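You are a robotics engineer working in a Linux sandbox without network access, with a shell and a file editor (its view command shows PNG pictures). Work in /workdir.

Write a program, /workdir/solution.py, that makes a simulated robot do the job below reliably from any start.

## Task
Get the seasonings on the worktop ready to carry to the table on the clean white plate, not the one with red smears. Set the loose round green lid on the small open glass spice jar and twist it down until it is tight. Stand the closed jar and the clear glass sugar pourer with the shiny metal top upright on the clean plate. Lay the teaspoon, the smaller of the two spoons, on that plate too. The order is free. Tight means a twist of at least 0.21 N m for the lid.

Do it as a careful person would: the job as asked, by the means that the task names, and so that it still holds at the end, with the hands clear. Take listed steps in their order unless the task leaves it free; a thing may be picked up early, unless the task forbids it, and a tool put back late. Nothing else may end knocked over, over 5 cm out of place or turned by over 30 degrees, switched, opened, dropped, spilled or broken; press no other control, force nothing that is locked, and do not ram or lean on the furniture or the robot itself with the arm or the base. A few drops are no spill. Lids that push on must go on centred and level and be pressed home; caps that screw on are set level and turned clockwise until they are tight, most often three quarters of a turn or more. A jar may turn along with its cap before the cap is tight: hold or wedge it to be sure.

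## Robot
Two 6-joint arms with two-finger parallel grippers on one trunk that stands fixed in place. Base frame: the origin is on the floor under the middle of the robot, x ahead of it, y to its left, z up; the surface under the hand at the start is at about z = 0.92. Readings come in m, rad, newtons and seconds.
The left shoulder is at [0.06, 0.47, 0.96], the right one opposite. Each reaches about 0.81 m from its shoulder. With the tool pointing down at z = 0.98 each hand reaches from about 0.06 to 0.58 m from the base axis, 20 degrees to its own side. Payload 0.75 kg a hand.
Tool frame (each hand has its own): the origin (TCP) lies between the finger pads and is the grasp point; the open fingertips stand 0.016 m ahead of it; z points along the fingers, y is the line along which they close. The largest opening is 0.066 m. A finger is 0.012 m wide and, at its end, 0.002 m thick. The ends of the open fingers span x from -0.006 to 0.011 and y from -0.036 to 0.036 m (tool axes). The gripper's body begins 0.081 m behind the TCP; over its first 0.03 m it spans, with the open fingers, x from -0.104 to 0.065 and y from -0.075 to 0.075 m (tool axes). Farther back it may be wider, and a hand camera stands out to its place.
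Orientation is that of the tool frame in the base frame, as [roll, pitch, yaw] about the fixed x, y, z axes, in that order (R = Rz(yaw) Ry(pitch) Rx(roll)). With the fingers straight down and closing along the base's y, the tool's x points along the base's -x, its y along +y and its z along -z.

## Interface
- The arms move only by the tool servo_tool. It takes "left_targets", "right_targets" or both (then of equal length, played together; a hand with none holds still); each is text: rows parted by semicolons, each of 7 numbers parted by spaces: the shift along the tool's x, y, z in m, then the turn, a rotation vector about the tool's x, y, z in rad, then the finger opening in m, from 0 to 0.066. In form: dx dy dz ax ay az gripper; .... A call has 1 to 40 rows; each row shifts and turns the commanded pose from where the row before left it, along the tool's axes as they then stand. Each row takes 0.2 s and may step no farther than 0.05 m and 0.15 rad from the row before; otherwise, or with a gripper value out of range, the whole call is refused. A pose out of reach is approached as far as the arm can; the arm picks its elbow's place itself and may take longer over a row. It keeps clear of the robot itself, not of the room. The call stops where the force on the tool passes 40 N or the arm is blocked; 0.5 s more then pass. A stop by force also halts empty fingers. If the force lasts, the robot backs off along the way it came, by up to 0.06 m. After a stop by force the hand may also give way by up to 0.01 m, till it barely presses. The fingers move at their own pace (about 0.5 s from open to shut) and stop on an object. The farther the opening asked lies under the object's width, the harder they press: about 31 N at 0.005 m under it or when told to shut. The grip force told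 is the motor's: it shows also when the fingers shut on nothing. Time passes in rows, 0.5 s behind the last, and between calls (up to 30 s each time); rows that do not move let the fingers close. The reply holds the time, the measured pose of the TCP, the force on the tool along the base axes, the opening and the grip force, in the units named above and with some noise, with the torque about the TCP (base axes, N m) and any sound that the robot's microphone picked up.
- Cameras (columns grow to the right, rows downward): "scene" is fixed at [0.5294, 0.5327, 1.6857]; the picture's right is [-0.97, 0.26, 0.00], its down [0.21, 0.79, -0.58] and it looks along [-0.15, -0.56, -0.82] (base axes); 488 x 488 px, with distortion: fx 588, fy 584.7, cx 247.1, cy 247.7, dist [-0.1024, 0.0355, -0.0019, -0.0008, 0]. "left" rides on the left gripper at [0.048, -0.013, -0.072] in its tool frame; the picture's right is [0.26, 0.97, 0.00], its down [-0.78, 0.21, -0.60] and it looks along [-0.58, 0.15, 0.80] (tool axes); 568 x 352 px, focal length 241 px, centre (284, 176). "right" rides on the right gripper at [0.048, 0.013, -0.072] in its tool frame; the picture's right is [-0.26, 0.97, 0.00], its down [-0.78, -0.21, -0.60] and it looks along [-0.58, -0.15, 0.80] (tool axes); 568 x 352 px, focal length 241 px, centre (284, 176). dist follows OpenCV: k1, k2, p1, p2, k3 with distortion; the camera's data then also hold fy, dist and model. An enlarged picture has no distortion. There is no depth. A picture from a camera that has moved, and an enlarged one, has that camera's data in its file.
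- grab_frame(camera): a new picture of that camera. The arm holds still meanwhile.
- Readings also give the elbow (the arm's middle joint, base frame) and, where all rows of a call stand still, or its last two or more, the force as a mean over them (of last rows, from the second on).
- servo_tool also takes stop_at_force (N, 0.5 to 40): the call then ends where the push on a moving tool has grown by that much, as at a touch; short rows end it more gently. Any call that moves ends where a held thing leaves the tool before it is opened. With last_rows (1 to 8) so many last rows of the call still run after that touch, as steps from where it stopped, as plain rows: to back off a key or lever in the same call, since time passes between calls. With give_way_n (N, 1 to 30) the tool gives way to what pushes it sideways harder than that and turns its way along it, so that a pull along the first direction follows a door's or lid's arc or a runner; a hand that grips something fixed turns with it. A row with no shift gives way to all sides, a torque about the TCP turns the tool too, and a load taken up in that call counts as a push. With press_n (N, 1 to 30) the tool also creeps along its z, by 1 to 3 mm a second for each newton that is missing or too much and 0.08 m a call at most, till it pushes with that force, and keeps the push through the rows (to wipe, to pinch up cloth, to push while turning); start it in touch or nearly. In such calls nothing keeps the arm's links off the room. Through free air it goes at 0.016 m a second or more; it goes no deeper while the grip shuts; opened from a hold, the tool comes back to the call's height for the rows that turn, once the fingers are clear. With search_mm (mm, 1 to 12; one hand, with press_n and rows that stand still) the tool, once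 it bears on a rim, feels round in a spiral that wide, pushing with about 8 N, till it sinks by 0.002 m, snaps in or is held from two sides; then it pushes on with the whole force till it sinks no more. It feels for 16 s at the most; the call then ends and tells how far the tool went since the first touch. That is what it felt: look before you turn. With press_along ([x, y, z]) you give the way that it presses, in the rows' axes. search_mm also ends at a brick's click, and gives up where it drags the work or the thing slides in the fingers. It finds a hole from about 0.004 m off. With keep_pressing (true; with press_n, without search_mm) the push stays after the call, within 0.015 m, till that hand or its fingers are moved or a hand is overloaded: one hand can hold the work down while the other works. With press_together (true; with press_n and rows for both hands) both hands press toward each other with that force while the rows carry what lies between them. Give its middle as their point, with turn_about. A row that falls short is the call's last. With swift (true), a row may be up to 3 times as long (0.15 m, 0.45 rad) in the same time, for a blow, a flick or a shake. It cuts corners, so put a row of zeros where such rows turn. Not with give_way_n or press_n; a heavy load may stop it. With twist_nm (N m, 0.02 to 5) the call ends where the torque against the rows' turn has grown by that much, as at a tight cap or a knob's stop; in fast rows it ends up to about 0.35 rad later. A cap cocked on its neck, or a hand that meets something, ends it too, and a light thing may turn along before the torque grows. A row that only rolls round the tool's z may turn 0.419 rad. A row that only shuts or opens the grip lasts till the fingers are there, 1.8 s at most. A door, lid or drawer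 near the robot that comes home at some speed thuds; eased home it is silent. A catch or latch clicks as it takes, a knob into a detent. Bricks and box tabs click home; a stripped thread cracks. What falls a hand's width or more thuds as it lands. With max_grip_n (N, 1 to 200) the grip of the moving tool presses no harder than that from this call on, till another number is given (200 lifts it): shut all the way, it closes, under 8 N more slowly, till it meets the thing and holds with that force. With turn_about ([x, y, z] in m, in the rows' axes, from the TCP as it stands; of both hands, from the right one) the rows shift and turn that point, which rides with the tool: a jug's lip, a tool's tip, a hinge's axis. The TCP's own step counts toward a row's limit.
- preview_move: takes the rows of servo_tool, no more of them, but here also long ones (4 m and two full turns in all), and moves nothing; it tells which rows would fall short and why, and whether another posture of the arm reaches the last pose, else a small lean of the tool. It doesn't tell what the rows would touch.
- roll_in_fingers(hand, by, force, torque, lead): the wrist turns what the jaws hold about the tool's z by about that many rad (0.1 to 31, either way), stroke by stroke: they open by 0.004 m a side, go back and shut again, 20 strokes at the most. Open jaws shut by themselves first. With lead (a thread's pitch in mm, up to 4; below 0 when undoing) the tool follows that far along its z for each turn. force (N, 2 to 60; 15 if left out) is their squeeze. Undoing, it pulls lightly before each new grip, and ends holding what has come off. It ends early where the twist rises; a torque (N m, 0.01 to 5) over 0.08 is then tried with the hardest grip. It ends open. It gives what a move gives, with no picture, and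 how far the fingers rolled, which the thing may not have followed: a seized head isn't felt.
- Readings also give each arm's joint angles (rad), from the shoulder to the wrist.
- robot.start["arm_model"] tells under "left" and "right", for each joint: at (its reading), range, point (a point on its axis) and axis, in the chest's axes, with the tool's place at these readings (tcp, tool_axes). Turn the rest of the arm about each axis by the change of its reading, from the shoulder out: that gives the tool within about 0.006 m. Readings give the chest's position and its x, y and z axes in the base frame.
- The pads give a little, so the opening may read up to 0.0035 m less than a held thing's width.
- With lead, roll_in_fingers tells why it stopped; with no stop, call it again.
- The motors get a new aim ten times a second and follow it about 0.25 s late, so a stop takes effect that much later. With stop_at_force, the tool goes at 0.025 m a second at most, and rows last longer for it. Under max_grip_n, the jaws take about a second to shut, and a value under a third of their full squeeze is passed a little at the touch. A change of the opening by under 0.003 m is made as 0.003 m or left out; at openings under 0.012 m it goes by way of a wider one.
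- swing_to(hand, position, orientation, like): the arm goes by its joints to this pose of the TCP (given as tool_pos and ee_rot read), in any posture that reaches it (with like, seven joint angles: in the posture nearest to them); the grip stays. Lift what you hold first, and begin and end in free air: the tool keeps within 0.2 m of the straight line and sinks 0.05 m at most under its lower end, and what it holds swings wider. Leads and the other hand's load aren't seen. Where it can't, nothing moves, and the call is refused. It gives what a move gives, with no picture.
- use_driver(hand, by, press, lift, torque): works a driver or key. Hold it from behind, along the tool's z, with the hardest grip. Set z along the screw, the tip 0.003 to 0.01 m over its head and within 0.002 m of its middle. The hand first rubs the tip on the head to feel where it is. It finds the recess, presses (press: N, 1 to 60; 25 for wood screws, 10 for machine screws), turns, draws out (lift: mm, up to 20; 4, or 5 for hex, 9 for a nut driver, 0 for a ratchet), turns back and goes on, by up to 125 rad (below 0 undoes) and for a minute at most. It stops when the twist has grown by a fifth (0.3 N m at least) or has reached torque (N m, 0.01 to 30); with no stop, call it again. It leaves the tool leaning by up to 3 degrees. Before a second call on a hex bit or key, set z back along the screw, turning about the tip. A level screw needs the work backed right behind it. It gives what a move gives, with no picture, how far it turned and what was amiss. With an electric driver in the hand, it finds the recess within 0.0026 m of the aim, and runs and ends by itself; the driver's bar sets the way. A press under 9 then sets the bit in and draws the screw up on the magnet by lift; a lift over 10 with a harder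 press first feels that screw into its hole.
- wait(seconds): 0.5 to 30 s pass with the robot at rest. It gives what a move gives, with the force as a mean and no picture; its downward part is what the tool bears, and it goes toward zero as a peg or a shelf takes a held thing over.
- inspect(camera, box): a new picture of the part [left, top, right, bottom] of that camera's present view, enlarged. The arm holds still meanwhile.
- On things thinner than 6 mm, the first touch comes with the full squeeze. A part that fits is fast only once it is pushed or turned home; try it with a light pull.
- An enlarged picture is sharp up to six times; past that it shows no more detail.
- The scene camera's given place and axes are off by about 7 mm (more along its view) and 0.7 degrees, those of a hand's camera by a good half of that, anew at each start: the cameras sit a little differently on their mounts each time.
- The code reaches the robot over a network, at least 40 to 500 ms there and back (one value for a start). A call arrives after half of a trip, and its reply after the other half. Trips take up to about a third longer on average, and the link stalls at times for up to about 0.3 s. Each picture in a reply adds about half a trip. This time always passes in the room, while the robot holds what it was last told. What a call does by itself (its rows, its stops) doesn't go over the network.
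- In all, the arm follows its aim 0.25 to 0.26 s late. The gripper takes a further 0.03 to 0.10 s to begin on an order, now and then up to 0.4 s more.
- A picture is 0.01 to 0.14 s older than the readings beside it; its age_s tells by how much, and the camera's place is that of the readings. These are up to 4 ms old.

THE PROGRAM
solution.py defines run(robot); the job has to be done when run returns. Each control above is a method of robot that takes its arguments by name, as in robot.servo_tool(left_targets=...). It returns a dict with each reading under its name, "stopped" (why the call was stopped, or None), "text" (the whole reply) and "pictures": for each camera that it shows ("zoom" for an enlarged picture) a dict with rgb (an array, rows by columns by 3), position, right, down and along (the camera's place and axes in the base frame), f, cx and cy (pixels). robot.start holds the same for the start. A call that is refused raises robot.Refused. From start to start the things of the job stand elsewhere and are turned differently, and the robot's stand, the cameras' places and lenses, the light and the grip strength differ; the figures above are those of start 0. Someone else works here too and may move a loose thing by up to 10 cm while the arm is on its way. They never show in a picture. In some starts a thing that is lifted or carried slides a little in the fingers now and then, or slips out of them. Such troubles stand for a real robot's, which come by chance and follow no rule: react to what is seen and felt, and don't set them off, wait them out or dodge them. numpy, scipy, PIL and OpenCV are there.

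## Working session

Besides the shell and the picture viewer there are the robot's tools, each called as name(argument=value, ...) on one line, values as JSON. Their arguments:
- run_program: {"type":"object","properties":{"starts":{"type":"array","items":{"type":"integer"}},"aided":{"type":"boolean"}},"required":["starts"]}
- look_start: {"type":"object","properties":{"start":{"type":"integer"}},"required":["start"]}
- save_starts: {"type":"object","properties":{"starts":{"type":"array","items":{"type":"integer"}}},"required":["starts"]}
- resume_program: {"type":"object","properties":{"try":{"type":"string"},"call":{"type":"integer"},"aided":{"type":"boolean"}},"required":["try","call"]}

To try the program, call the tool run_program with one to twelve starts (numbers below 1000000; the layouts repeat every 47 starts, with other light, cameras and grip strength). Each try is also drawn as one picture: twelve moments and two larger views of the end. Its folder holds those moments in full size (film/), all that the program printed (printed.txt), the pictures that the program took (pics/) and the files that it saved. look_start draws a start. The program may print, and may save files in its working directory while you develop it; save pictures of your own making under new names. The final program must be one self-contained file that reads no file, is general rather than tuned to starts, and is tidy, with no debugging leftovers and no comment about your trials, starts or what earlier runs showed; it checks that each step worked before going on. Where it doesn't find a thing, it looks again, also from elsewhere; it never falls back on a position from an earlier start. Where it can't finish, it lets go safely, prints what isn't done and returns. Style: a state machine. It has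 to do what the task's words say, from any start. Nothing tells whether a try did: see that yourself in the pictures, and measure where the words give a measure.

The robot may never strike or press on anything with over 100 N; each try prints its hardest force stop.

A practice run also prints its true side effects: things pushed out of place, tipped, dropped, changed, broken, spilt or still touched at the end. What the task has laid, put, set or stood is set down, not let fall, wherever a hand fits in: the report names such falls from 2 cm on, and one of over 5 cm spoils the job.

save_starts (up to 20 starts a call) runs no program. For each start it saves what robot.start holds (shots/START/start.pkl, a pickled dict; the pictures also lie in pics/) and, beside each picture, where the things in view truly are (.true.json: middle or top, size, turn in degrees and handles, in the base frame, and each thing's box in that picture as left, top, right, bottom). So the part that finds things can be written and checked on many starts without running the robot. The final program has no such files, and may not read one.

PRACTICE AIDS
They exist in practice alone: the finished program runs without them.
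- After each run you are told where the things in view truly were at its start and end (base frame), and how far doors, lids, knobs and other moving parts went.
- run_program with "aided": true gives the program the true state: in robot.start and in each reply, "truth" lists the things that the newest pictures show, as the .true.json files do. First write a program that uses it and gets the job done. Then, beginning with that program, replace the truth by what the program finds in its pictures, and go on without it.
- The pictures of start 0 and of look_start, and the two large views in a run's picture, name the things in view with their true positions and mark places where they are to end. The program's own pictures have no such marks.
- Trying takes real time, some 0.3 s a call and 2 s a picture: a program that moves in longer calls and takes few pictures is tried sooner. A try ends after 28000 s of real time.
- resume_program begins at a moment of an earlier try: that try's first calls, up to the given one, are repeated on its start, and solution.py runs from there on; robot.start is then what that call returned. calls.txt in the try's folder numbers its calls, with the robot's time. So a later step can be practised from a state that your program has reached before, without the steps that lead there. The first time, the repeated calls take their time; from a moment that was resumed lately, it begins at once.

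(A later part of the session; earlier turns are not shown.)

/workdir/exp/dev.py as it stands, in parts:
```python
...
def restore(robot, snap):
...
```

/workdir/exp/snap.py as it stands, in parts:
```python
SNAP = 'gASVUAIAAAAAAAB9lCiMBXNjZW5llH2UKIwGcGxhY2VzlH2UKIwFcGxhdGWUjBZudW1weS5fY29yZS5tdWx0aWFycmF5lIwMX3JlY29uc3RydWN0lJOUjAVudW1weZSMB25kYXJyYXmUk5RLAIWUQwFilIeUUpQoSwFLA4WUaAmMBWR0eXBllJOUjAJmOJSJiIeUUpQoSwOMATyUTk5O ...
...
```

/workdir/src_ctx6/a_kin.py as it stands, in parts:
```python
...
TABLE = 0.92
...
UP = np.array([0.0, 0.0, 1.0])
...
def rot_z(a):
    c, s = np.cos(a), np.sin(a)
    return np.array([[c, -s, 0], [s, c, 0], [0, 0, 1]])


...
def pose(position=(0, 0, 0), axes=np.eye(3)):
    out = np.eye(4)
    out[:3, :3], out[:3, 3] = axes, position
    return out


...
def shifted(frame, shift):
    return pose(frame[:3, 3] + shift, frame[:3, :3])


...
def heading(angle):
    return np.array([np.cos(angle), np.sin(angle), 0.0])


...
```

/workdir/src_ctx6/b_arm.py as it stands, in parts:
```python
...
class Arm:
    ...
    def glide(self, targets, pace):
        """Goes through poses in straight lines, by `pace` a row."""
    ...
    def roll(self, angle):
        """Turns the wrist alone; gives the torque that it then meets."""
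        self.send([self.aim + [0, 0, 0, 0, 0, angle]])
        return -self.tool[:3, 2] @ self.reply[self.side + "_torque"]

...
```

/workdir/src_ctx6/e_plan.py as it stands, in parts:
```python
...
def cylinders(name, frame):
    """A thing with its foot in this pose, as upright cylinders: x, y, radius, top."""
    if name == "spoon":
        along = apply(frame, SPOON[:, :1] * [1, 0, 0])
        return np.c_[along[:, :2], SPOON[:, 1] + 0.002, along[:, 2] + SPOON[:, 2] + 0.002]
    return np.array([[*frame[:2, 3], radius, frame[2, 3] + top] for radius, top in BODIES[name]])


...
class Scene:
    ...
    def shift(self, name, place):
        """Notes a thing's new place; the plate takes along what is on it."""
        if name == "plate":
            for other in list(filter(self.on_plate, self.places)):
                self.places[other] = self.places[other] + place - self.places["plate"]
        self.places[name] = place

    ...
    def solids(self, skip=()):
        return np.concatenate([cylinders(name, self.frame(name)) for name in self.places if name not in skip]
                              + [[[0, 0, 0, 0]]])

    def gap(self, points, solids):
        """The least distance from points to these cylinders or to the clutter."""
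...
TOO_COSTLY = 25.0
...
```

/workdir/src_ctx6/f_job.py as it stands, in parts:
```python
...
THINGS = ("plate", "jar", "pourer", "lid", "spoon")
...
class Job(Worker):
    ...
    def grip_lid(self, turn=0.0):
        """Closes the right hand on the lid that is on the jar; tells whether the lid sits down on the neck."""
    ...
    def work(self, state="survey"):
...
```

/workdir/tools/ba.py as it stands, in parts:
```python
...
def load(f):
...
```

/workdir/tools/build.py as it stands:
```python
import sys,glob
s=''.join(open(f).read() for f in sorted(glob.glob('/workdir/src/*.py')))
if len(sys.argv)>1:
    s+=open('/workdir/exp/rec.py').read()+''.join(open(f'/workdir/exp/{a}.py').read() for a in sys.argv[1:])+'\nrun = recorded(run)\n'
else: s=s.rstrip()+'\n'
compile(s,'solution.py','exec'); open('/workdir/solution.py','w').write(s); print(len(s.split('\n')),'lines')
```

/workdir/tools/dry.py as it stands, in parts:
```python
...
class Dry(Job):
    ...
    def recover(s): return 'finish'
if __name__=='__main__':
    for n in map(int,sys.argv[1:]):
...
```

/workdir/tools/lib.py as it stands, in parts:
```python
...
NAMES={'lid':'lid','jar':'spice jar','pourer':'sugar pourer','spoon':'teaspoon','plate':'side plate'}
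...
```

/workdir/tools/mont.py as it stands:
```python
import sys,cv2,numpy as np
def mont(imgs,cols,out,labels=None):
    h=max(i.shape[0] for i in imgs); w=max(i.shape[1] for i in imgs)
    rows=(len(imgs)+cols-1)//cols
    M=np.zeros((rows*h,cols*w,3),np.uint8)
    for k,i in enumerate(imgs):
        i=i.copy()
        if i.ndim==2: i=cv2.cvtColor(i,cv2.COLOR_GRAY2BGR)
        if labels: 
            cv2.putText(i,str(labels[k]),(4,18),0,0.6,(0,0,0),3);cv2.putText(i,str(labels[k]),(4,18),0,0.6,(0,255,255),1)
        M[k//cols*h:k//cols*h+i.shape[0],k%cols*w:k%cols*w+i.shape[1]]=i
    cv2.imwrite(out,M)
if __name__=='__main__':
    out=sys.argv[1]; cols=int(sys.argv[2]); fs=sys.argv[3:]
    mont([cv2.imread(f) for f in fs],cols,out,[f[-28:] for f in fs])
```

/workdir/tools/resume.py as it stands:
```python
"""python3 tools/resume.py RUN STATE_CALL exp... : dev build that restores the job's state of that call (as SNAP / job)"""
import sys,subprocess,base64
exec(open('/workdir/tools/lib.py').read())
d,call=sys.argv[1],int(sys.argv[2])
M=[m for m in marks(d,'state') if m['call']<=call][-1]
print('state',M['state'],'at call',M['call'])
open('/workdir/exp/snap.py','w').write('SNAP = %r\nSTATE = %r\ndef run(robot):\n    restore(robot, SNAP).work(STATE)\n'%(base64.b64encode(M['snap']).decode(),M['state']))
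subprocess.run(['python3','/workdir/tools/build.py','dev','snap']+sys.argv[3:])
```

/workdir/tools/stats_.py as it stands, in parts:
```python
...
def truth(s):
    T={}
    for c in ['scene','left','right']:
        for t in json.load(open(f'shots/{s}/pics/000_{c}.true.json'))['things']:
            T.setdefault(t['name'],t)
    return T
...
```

```bash
cd /workdir && cat > exp/e11.py <<'E'
def run(robot):
    j = restore(robot, SNAP); a = j.right
    j.grip_lid(); a.glide([shifted(a.tool, -0.003 * UP)], 0.003)
    def step(d):
        t = a.roll(d); T = robot.truth
        return t, '%d/%d:%d:%d' % ((T['spice jar']['yaw'] - T['lid']['yaw'] - base) % 360, T['spice jar']['yaw'], 1e3 * (a.aim[5] - a.joints[5]), 100 * t)
    base = robot.truth['spice jar']['yaw'] - robot.truth['lid']['yaw']
    o = [step(0.05)[1]]
    for k in range(5): o.append(step(0.2)[1])
    for k in range(5): o.append(step(0.04)[1])
    print(' '.join(o)); o = []
    for k in range(10):
        t, s = step(-0.008); o.append('%.1f:%s' % (1e3 * a.joints[5] % 100, s.split(':', 1)[1]))
    print('back', ' '.join(o)); o = []
    for k in range(10):
        t, s = step(0.008); o.append('%.1f:%s' % (1e3 * a.joints[5] % 100, s.split(':', 1)[1]))
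    print('forth', ' '.join(o)); o = []
    for k in range(9):
        if a.aim[5] > 2.9: break
        o.append(step(0.04)[1])
        if 'crack' in a.reply['text']: o.append('CRACK')
    print('on', ' '.join(o))
E
python3 tools/resume.py runs/022_start29 201 e11; sed -n '198,204p' runs/022_start29/calls.txt | cut -c1-150
```

```text
1709 lines
state twist_lid at call 201
198 314.6 s servo_tool
199 315.5 s servo_tool
200 316.8 s servo_tool
201 318.3 s servo_tool
202 323.8 s servo_tool
203 323.9 s grab_frame
204 324.3 s grab_frame
```

resume_program(try="runs/022_start29", call=201, aided=true)

```text
start 29: the program ran to its end; ended at 371 s after 50 calls; force stops 0; side effects: spice jar is still touched; spice jar/cap is still touched; picture: runs/023_start29/film.png
truly, at the start (base frame, m): teaspoon middle [0.39, -0.016, 0.927], turned 117.0 degrees; side plate middle [0.417, 0.202, 0.93], turned -96.0 degrees; spice jar middle [0.506, -0.065, 0.97], turned -71.0 degrees; sugar pourer middle [0.67, 0.1, 0.987], turned -10.0 degrees; lid middle [0.48, -0.2, 0.929], turned -90.0 degrees; dishwasher tablet middle [0.597, -0.192, 0.931], turned -86.0 degrees; coffee tin lid middle [0.655, -0.095, 0.988], turned -90.0 degrees; dishwasher tablet middle [0.596, -0.233, 0.931], turned -96.0 degrees; tablet dish middle [0.615, -0.23, 0.934], turned -90.0 degrees; ground coffee tin middle [0.655, -0.095, 0.955], turned -90.0 degrees; dishwasher tablet middle [0.635, -0.21, 0.931], turned -82.0 degrees; tumbler middle [0.605, 0.345, 0.966], turned -90.0 degrees; mug middle [0.648, 0.225, 0.967], turned 155.0 degrees; dishwasher tablet middle [0.632, -0.262, 0.931], turned -102.0 degrees
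truly, at the end (base frame, m): teaspoon middle [0.371, 0.193, 0.938], turned 104.0 degrees; side plate middle [0.417, 0.202, 0.93], turned -96.0 degrees; spice jar middle [0.376, -0.128, 0.973], turned -87.0 degrees; sugar pourer middle [0.67, 0.1, 0.987], turned -10.0 degrees; lid middle [0.375, -0.128, 1.017], turned -35.0 degrees; dishwasher tablet middle [0.597, -0.192, 0.931], turned -86.0 degrees; dishwasher tablet middle [0.596, -0.233, 0.931], turned -96.0 degrees; tablet dish middle [0.615, -0.23, 0.934], turned -90.0 degrees; dishwasher tablet middle [0.635, -0.21, 0.931], turned -82.0 degrees; coffee tin lid middle [0.655, -0.095, 0.988], turned -90.0 degrees; ground coffee tin middle [0.655, -0.095, 0.955], turned -90.0 degrees; dishwasher tablet middle [0.632, -0.262, 0.931], turned -102.0 degrees; kettle switch middle [0.743, -0.093, 0.958], turned to 0.0 degrees (shut 0.0, open 14.0); top drawer middle [0.564, 0.093, 0.724], slid to 0.0 (shut 0.0, open 0.585); mug middle [0.648, 0.225, 0.967], turned 155.0 degrees; store cupboard drawer middle [0.564, -0.432, 0.723], slid to 0.0 (shut 0.0, open 0.585)
truly, parts that move: kitchen scale tare button slides from 0 (shut) to 2 (open) mm: -0 at the start, -0 to -0 on the way, -0 at the end; kettle switch turns from 0 (shut) to 14 (open) degrees: 0 at the start, 0 to 0 on the way, 0 at the end; kettle lid turns from 0 (shut) to 82 (open) degrees: -0 at the start, -0 to -0 on the way, -0 at the end; top drawer slides from 0 (shut) to 585 (open) mm: 0 at the start, 0 to 0 on the way, 0 at the end; left hot plate heat dial turns from 210 (shut) to 0 (open) degrees: 210 at the start, 210 to 210 on the way, 210 at the end; second drawer slides from 0 (shut) to 585 (open) mm: 0 at the start, 0 to 0 on the way,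 0 at the end; store cupboard drawer slides from 0 (shut) to 585 (open) mm: 0 at the start, 0 to 0 on the way, 0 at the end
2/-68:11:10 13/-68:7:8 25/-68:11:6 35/-69:14:7 46/-69:13:16 57/-69:28:35 59/-69:28:40 62/-69:26:35 62/-71:28:38 64/-71:35:42 65/-72:33:46
back 90.0:23:44 90.0:15:26 88.0:9:14 88.0:1:16 86.0:-4:-5 85.0:-11:-9 83.0:-17:-27 81.0:-23:-42 81.0:-31:-34 76.0:-34:-42
forth 76.0:-26:-45 76.0:-18:-32 76.0:-10:-16 78.0:-4:-5 79.0:2:7 79.0:10:7 81.0:16:16 81.0:24:34 83.0:30:38 93.0:28:49
on 67/-72:38:47 70/-72:34:47 72/-72:39:48 71/-75:39:58 71/-77:36:56 71/-79:44:65 71/-81:48:71 72/-85:13:10 71/-87:23:32
```

```bash
cd /workdir && cat > tools/mc.py <<'E'
"""planner Monte Carlo: one thing displaced 5-10 cm just before it is first taken"""
src=open('/workdir/tools/dry.py').read().split("if __name__")[0]; exec(src)
class MC(Dry):
    def setup(s,rng,who):
        s.rng,s.who=rng,who
    def nudge(s,name):
        if s.who!=name: return False
        s.who=None; sc=s.scene
        for _ in range(300):
            p=sc.places[name]+s.rng.uniform(.05,.1)*heading(s.rng.uniform(0,7))+(name=='spoon')*s.rng.uniform(-.5,.5)*UP
            cyl=cylinders(name,pose([p[0],p[1],TABLE],rot_z(p[2])))
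            g=min(sc.gap(np.array([x,y,TABLE]),sc.solids([name]))-r for x,y,r,_ in cyl)
            if g>.008 and (cyl[:,0]-.6*cyl[:,2]).min()>sc.edge: break
        else: return False
        s.out.append('NUDGE %s->(%.3f %.3f)'%(name,p[0],p[1])); sc.shift(name,p); return True
    def transfer(s,name,goals,arms,bound=TOO_COSTLY):
        if s.nudge(name) or s.nudge('plate'): return True
        return Dry.transfer(s,name,goals,arms,bound)
    def steady_jar(s):
        if s.nudge('jar') or s.nudge('lid'): return 'choose'
        return Dry.steady_jar(s)
a,b=map(int,sys.argv[1:3])
for seed in range(a,b):
    rng=np.random.default_rng(seed); n=seed%40; j=MC(n); j.setup(rng,THINGS[(seed//40+seed)%5])
    import io
    with contextlib.redirect_stdout(io.StringIO()) as f: j.work('choose')
    print(seed,n,'FAIL' if j.out[-1:]!=['OK'] or 'NOLID' in ' '.join(j.out) else 'ok',' | '.join(j.out),f.getvalue().replace('\n',' '),flush=True)
E
(OMP_NUM_THREADS=1 OPENBLAS_NUM_THREADS=1 timeout 560 python3 tools/mc.py 0 100 > /tmp/mc0.txt 2>&1 &) ; OMP_NUM_THREADS=1 OPENBLAS_NUM_THREADS=1 timeout 560 python3 tools/mc.py 100 200 > /tmp/mc1.txt 2>&1; wc -l /tmp/mc?.txt; grep -h FAIL /tmp/mc?.txt | cut -c1-420; tail -n 2 /tmp/mc0.txt
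```

```text
  100 /tmp/mc0.txt
  100 /tmp/mc1.txt
  200 total
43 3 FAIL NUDGE spoon->(0.501 -0.072) | spoon:X(0s) | spoon:X(0s) | spoon:X(0s) | spoon:X(0s) | jar:r 1.5 p0.8 (0.525 -0.350) 1s | spoon:X(0s) | spoon:X(0s) | spoon:X(0s) | spoon:X(0s) | lid:r 2.4 p0.3 (0.425 -0.325) 1s | spoon:X(0s) | spoon:X(0s) | spoon:X(0s) | spoon:X(0s) In lay_spoon: there is no free way for the spoon. Not done: the teaspoon on the plate. Not done: the lid tight on the jar. Not done: the jar on 
55 15 FAIL spo:l 2.1 p0.2 (-0.046 -0.009) 1s | NUDGE jar->(0.582 -0.066) | jar:X(0s) | jar:X(0s) | jar:X(0s) | jar:X(0s) | pou:l 2.3 p1.1 (0.350 -0.075) 0s | lid:r 0.5 p0.0 (0.400 -0.225) 0s | lid:r 0.5 p0.0 (0.400 -0.225) 0s | lid:r 0.5 p0.0 (0.400 -0.225) 0s | lid:r 0.5 p0.0 (0.400 -0.225) 0s | lid:r 0.5 p0.0 (0.400 -0.225) 0s | lid:r 0.5 p0.0 (0.400 -0.225) 0s | lid:r 0.5 p0.0 (0.400 -0.225) 0s | lid:r 0.5 p0.0 (0
60 20 FAIL spo:r 2.0 p0.5 (-0.047 0.000) 0s | NUDGE jar->(0.552 -0.175) | jar:X(0s) | jar:X(0s) | jar:X(0s) | jar:X(0s) | pou:r 1.7 p0.8 (0.350 -0.150) 0s | jar:X(0s) | jar:r 2.4 p0.8 (0.475 0.000) 1s | jar:X(0s) | jar:l 20.5 p0.9 (0.425 -0.100) 1s | lid:r 0.6 p0.0 (0.425 -0.275) 0s | lid:r 0.6 p0.0 (0.425 -0.275) 0s | lid:r 0.6 p0.0 (0.425 -0.275) 0s | lid:r 0.6 p0.0 (0.425 -0.275) 0s | lid:r 0.6 p0.0 (0.425 -0.275)
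154 34 FAIL spoon:X(1s) | spoon:X(0s) | spo:r 5.5 p0.7 (-0.047 0.000) 1s | jar:r 1.5 p0.8 (0.400 -0.125) 0s | cap 0.7 0.1 | jar:l 2.3 p0.9 (0.000 0.039) 1s | NUDGE pourer->(0.693 0.014) | pourer:X(0s) | pourer:X(0s) | pourer:X(0s) | pourer:X(0s) In stand_pourer: there is no free way for the pourer. Not done: the sugar pourer on the plate. 
163 3 FAIL spoon:X(0s) | spoon:X(0s) | spo:l 11.1 p0.8 (-0.046 0.009) 0s | jar:r 2.2 p0.8 (0.400 -0.125) 0s | cap 1.1 0.1 | jar:l 2.7 p0.9 (0.010 0.037) 1s | NUDGE pourer->(0.670 -0.037) | pourer:X(0s) | pourer:X(0s) | pourer:X(0s) | pourer:X(0s) In stand_pourer: there is no free way for the pourer. Not done: the sugar pourer on the plate. 
98 18 ok NUDGE plate->(0.422 0.218) | spo:l 1.4 p0.5 (-0.046 -0.009) 0s | jar:r 1.1 p0.8 (0.375 -0.125) 0s | cap 0.4 0.0 | jar:l 2.1 p0.9 (0.000 0.038) 1s | pou:l 2.6 p1.1 (0.008 -0.030) 1s | OK 
99 19 ok spoon:X(0s) | spo:r 4.5 p0.3 (0.300 -0.050) 0s | spo:l 2.7 p0.3 (-0.046 -0.009) 0s | NUDGE jar->(0.381 -0.135) | jar:r 1.4 p0.8 (0.325 -0.150) 0s | cap 0.6 0.0 | jar:l 2.4 p0.9 (0.000 0.039) 1s | pou:l 1.8 p0.8 (0.015 -0.027) 1s | OK 
```

```bash
cd /workdir && cat > /tmp/nud.py <<'E'
exec(open('/workdir/tools/lib.py').read())
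import glob
for d in sorted(glob.glob('runs/01[2-6]_*')+glob.glob('runs/02[0-2]_*')):
    if not os.path.exists(d+'/log.pkl'): continue
    L=pickle.load(open(d+'/log.pkl','rb')); last={}; out=[]; n=0; held=None; seenheld=set()
    for name,k,r in L:
        if name=='mark':
            if k['name']=='shut': held=NAMES[k['thing']]
            if k['name']=='placed' or (k['name']=='state' and k['state']=='recover'):
                last.pop(held,None); held=None
            continue
        n+=1
        for t in r.get('truth') or []:
            if t['name'] not in NAMES.values(): continue
            c=np.array(t['centre'])
            if t['name'] in last and t['name']!=held and np.linalg.norm(c[:2]-last[t['name']][0][:2])>.03 and abs(c[2]-last[t['name']][0][2])<.003 and not(t['name']=='lid' and c[2]>.95) and not(held=='lid' and t['name']=='spice jar'):
                hands=[np.linalg.norm(np.array(r[s+'_tool_pos'])-last[t['name']][0]) for s in('left','right')]
                out.append('%s@%d %s->%s |%.0f| dyaw %.0f hand %.2f'%(t['name'],n,last[t['name']][0][:2],c[:2],1e3*np.linalg.norm(c[:2]-last[t['name']][0][:2]),t.get('yaw',0)-last[t['name']][1],min(hands)))
            last[t['name']]=(c,t.get('yaw',0))
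    print(d[5:],out)
E
python3 /tmp/nud.py | grep -v '\[\]$'; python3 /tmp/nud.py | wc -l
```

```text
012_start0 ['teaspoon@48 [0.31 0.02]->[ 0.3  -0.04] |62| dyaw -6 hand 0.07']
3Traceback (most recent call last):
  File "/tmp/nud.py", line 17, in <module>
    hands=[np.linalg.norm(np.array(r[s+'_tool_pos'])-last[t['name']][0]) for s in('left','right')]
                                   ~^^^^^^^^^^^^^^^
KeyError: 'left_tool_pos'
Traceback (most recent call last):
  File "/tmp/nud.py", line 17, in <module>
    hands=[np.linalg.norm(np.array(r[s+'_tool_pos'])-last[t['name']][0]) for s in('left','right')]
                                   ~^^^^^^^^^^^^^^^
KeyError: 'left_tool_pos'
```

```bash
cd /workdir && sed -i "s/hands=\[np.linalg.norm(np.array(r\[s+'_tool_pos'\])/hands=[np.linalg.norm(np.array(r.get(s+'_tool_pos',[9,9,9]))/; s/        n+=1/        n+=1; np.set_printoptions(precision=3)/" /tmp/nud.py && python3 /tmp/nud.py > /tmp/nud.txt; grep -v '\[\]$' /tmp/nud.txt; wc -l /tmp/nud.txt
```

```text
012_start0 ['teaspoon@48 [0.31  0.016]->[ 0.297 -0.045] |62| dyaw -6 hand 0.07']
012_start5 ['side plate@8 [0.383 0.101]->[0.745 0.48 ] |524| dyaw 88 hand 0.24', 'side plate@9 [0.745 0.48 ]->[0.383 0.101] |524| dyaw -88 hand 14.35', 'side plate@9 [0.383 0.101]->[0.745 0.48 ] |524| dyaw 88 hand 14.78', 'side plate@10 [0.745 0.48 ]->[0.383 0.101] |524| dyaw -88 hand 0.60']
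013_start30 ['teaspoon@64 [ 0.335 -0.159]->[ 0.306 -0.11 ] |57| dyaw 0 hand 0.13']
013_start5 ['side plate@8 [0.383 0.101]->[0.745 0.48 ] |524| dyaw 88 hand 0.24', 'side plate@9 [0.745 0.48 ]->[0.383 0.101] |524| dyaw -88 hand 14.35', 'side plate@9 [0.383 0.101]->[0.745 0.48 ] |524| dyaw 88 hand 14.78', 'side plate@10 [0.745 0.48 ]->[0.383 0.101] |524| dyaw -88 hand 0.60']
014_start4 ['side plate@8 [0.352 0.153]->[0.745 0.43 ] |481| dyaw -185 hand 0.23', 'side plate@9 [0.745 0.43 ]->[0.352 0.153] |481| dyaw 185 hand 14.38', 'side plate@9 [0.352 0.153]->[0.745 0.43 ] |481| dyaw -185 hand 14.77', 'side plate@10 [0.745 0.43 ]->[0.352 0.153] |481| dyaw 185 hand 0.58', 'side plate@20 [0.352 0.153]->[0.745 0.43 ] |481| dyaw -185 hand 0.29', 'side plate@21 [0.745 0.43 ]->[0.352 0.153] |481| dyaw 185 hand 14.38', 'side plate@21 [0.352 0.153]->[0.745 0.43 ] |481| dyaw -185 hand 14.77', 'side plate@22 [0.745 0.43 ]->[0.352 0.153] |481| dyaw 185 hand 0.49']
015_start12 ['teaspoon@52 [ 0.478 -0.087]->[ 0.504 -0.015] |77| dyaw -2 hand 0.08']
015_start4 ['side plate@8 [0.352 0.153]->[0.745 0.43 ] |481| dyaw -185 hand 0.23', 'side plate@9 [0.745 0.43 ]->[0.352 0.153] |481| dyaw 185 hand 14.38', 'side plate@9 [0.352 0.153]->[0.745 0.43 ] |481| dyaw -185 hand 14.77', 'side plate@10 [0.745 0.43 ]->[0.352 0.153] |481| dyaw 185 hand 0.58', 'side plate@20 [0.352 0.153]->[0.745 0.43 ] |481| dyaw -185 hand 0.29', 'side plate@21 [0.745 0.43 ]->[0.352 0.153] |481| dyaw 185 hand 14.38', 'side plate@21 [0.352 0.153]->[0.745 0.43 ] |481| dyaw -185 hand 14.77', 'side plate@22 [0.745 0.43 ]->[0.352 0.153] |481| dyaw 185 hand 0.49']
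016_start13 ['side plate@8 [0.38  0.176]->[0.745 0.43 ] |445| dyaw 82 hand 0.21', 'side plate@9 [0.745 0.43 ]->[0.38  0.176] |445| dyaw -82 hand 14.38', 'side plate@9 [0.38  0.176]->[0.745 0.43 ] |445| dyaw 82 hand 14.74', 'side plate@10 [0.745 0.43 ]->[0.38  0.176] |445| dyaw -82 hand 0.58', 'side plate@21 [0.38  0.176]->[0.745 0.43 ] |445| dyaw 82 hand 14.74', 'side plate@22 [0.745 0.43 ]->[0.38  0.176] |445| dyaw -82 hand 0.49', 'teaspoon@52 [ 0.315 -0.141]->[ 0.353 -0.185] |58| dyaw 2 hand 0.08', 'side plate@251 [0.38  0.176]->[0.745 0.43 ] |445| dyaw 81 hand 14.74', 'side plate@252 [0.745 0.43 ]->[0.38  0.176] |445| dyaw -81 hand 14.38', 'side plate@252 [0.38  0.176]->[0.745 0.43 ] |445| dyaw 81 hand 14.74', 'side plate@253 [0.745 0.43 ]->[0.38  0.176] |445| dyaw -81 hand 0.43', 'side plate@253 [0.38  0.176]->[0.745 0.43 ] |445| dyaw 81 hand 0.09', 'side plate@254 [0.745 0.43 ]->[0.38  0.176] |445| dyaw -81 hand 0.43', 'side plate@254 [0.38  0.176]->[0.745 0.43 ] |445| dyaw 81 hand 0.08', 'side plate@255 [0.745 0.43 ]->[0.38  0.176] |445| dyaw -81 hand 0.43', 'side plate@255 [0.38  0.176]->[0.745 0.43 ] |445| dyaw 81 hand 0.08', 'side plate@256 [0.745 0.43 ]->[0.38  0.176] |445| dyaw -81 hand 0.43', 'side plate@256 [0.38  0.176]->[0.745 0.43 ] |445| dyaw 81 hand 0.08', 'side plate@257 [0.745 0.43 ]->[0.38  0.176] |445| dyaw -81 hand 0.43', 'side plate@257 [0.38  0.176]->[0.745 0.43 ] |445| dyaw 81 hand 0.07', 'side plate@258 [0.745 0.43 ]->[0.38  0.176] |445| dyaw -81 hand 0.45']
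016_start22 ['side plate@225 [0.392 0.24 ]->[0.745 0.53 ] |457| dyaw -87 hand 0.11', 'side plate@226 [0.745 0.53 ]->[0.392 0.24 ] |457| dyaw 87 hand 14.32', 'side plate@226 [0.392 0.24 ]->[0.745 0.53 ] |457| dyaw -87 hand 14.70', 'side plate@227 [0.745 0.53 ]->[0.392 0.24 ] |457| dyaw 87 hand 14.32', 'side plate@227 [0.392 0.24 ]->[0.745 0.53 ] |457| dyaw -87 hand 14.70', 'side plate@228 [0.745 0.53 ]->[0.392 0.24 ] |457| dyaw 87 hand 14.32', 'side plate@228 [0.392 0.24 ]->[0.745 0.53 ] |457| dyaw -87 hand 14.70', 'side plate@229 [0.745 0.53 ]->[0.392 0.24 ] |457| dyaw 87 hand 0.43', 'side plate@229 [0.392 0.24 ]->[0.745 0.53 ] |457| dyaw -87 hand 0.11', 'side plate@230 [0.745 0.53 ]->[0.392 0.24 ] |457| dyaw 87 hand 14.32', 'side plate@230 [0.392 0.24 ]->[0.745 0.53 ] |457| dyaw -87 hand 14.70', 'side plate@231 [0.745 0.53 ]->[0.392 0.24 ] |457| dyaw 87 hand 14.32', 'side plate@231 [0.392 0.24 ]->[0.745 0.53 ] |457| dyaw -87 hand 14.70', 'side plate@232 [0.745 0.53 ]->[0.392 0.24 ] |457| dyaw 87 hand 14.32', 'side plate@232 [0.392 0.24 ]->[0.745 0.53 ] |457| dyaw -87 hand 14.70', 'side plate@233 [0.745 0.53 ]->[0.392 0.24 ] |457| dyaw 87 hand 0.42', 'side plate@233 [0.392 0.24 ]->[0.745 0.53 ] |457| dyaw -87 hand 0.09', 'side plate@234 [0.745 0.53 ]->[0.392 0.24 ] |457| dyaw 87 hand 0.42', 'side plate@234 [0.392 0.24 ]->[0.745 0.53 ] |457| dyaw -87 hand 0.09', 'side plate@235 [0.745 0.53 ]->[0.392 0.24 ] |457| dyaw 87 hand 0.42', 'side plate@235 [0.392 0.24 ]->[0.745 0.53 ] |457| dyaw -87 hand 0.08', 'side plate@236 [0.745 0.53 ]->[0.392 0.24 ] |457| dyaw 87 hand 0.42', 'side plate@236 [0.392 0.24 ]->[0.745 0.53 ] |457| dyaw -87 hand 0.08', 'side plate@237 [0.745 0.53 ]->[0.392 0.24 ] |457| dyaw 87 hand 0.45']
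016_start25 ['teaspoon@52 [ 0.399 -0.104]->[ 0.349 -0.07 ] |60| dyaw -1 hand 0.07']
020_start19 ['teaspoon@52 [ 0.302 -0.119]->[ 0.327 -0.193] |78| dyaw 4 hand 0.07']
020_start6 ['teaspoon@81 [0.305 0.   ]->[ 0.319 -0.082] |83| dyaw 0 hand 0.02']
021_start16 ['teaspoon@79 [ 0.331 -0.001]->[ 0.422 -0.011] |92| dyaw -20 hand 0.02']
021_start18 ['teaspoon@52 [ 0.287 -0.083]->[ 0.323 -0.059] |43| dyaw 4 hand 0.08', 'teaspoon@53 [ 0.323 -0.059]->[ 0.351 -0.04 ] |34| dyaw 1 hand 14.92']
021_start20 ['side plate@8 [0.352 0.113]->[0.745 0.43 ] |505| dyaw -253 hand 0.25', 'side plate@9 [0.745 0.43 ]->[0.352 0.113] |505| dyaw 253 hand 14.38', 'side plate@9 [0.352 0.113]->[0.745 0.43 ] |505| dyaw -253 hand 14.79', 'side plate@10 [0.745 0.43 ]->[0.352 0.113] |505| dyaw 253 hand 0.58']
022_start27 ['side plate@224 [0.432 0.287]->[0.795 0.58 ] |466| dyaw -99 hand 0.08', 'side plate@225 [0.795 0.58 ]->[0.432 0.287] |466| dyaw 99 hand 0.44', 'side plate@225 [0.432 0.287]->[0.795 0.58 ] |466| dyaw -99 hand 0.08', 'side plate@226 [0.795 0.58 ]->[0.432 0.287] |466| dyaw 99 hand 0.44', 'side plate@226 [0.432 0.287]->[0.795 0.58 ] |466| dyaw -99 hand 0.08', 'side plate@227 [0.795 0.58 ]->[0.432 0.287] |466| dyaw 99 hand 0.44', 'side plate@227 [0.432 0.287]->[0.795 0.58 ] |466| dyaw -99 hand 0.08', 'side plate@228 [0.795 0.58 ]->[0.432 0.287] |466| dyaw 99 hand 0.44', 'side plate@228 [0.432 0.287]->[0.795 0.58 ] |466| dyaw -99 hand 0.08', 'side plate@229 [0.795 0.58 ]->[0.432 0.287] |466| dyaw 99 hand 0.48']
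022_start28 ['side plate@8 [0.335 0.121]->[0.745 0.43 ] |513| dyaw -74 hand 0.25', 'side plate@9 [0.745 0.43 ]->[0.335 0.121] |513| dyaw 74 hand 14.38', 'side plate@9 [0.335 0.121]->[0.745 0.43 ] |513| dyaw -74 hand 14.80', 'side plate@10 [0.745 0.43 ]->[0.335 0.121] |513| dyaw 74 hand 0.58', 'side plate@20 [0.335 0.121]->[0.745 0.43 ] |513| dyaw -74 hand 0.31', 'side plate@21 [0.745 0.43 ]->[0.335 0.121] |513| dyaw 74 hand 14.38', 'side plate@21 [0.335 0.121]->[0.745 0.43 ] |513| dyaw -74 hand 14.80', 'side plate@22 [0.745 0.43 ]->[0.335 0.121] |513| dyaw 74 hand 0.49', 'teaspoon@52 [ 0.406 -0.223]->[ 0.386 -0.156] |70| dyaw 1 hand 0.07']
022_start29 ['teaspoon@56 [ 0.39  -0.016]->[ 0.346 -0.063] |64| dyaw 3 hand 0.01']
39 /tmp/nud.txt
```

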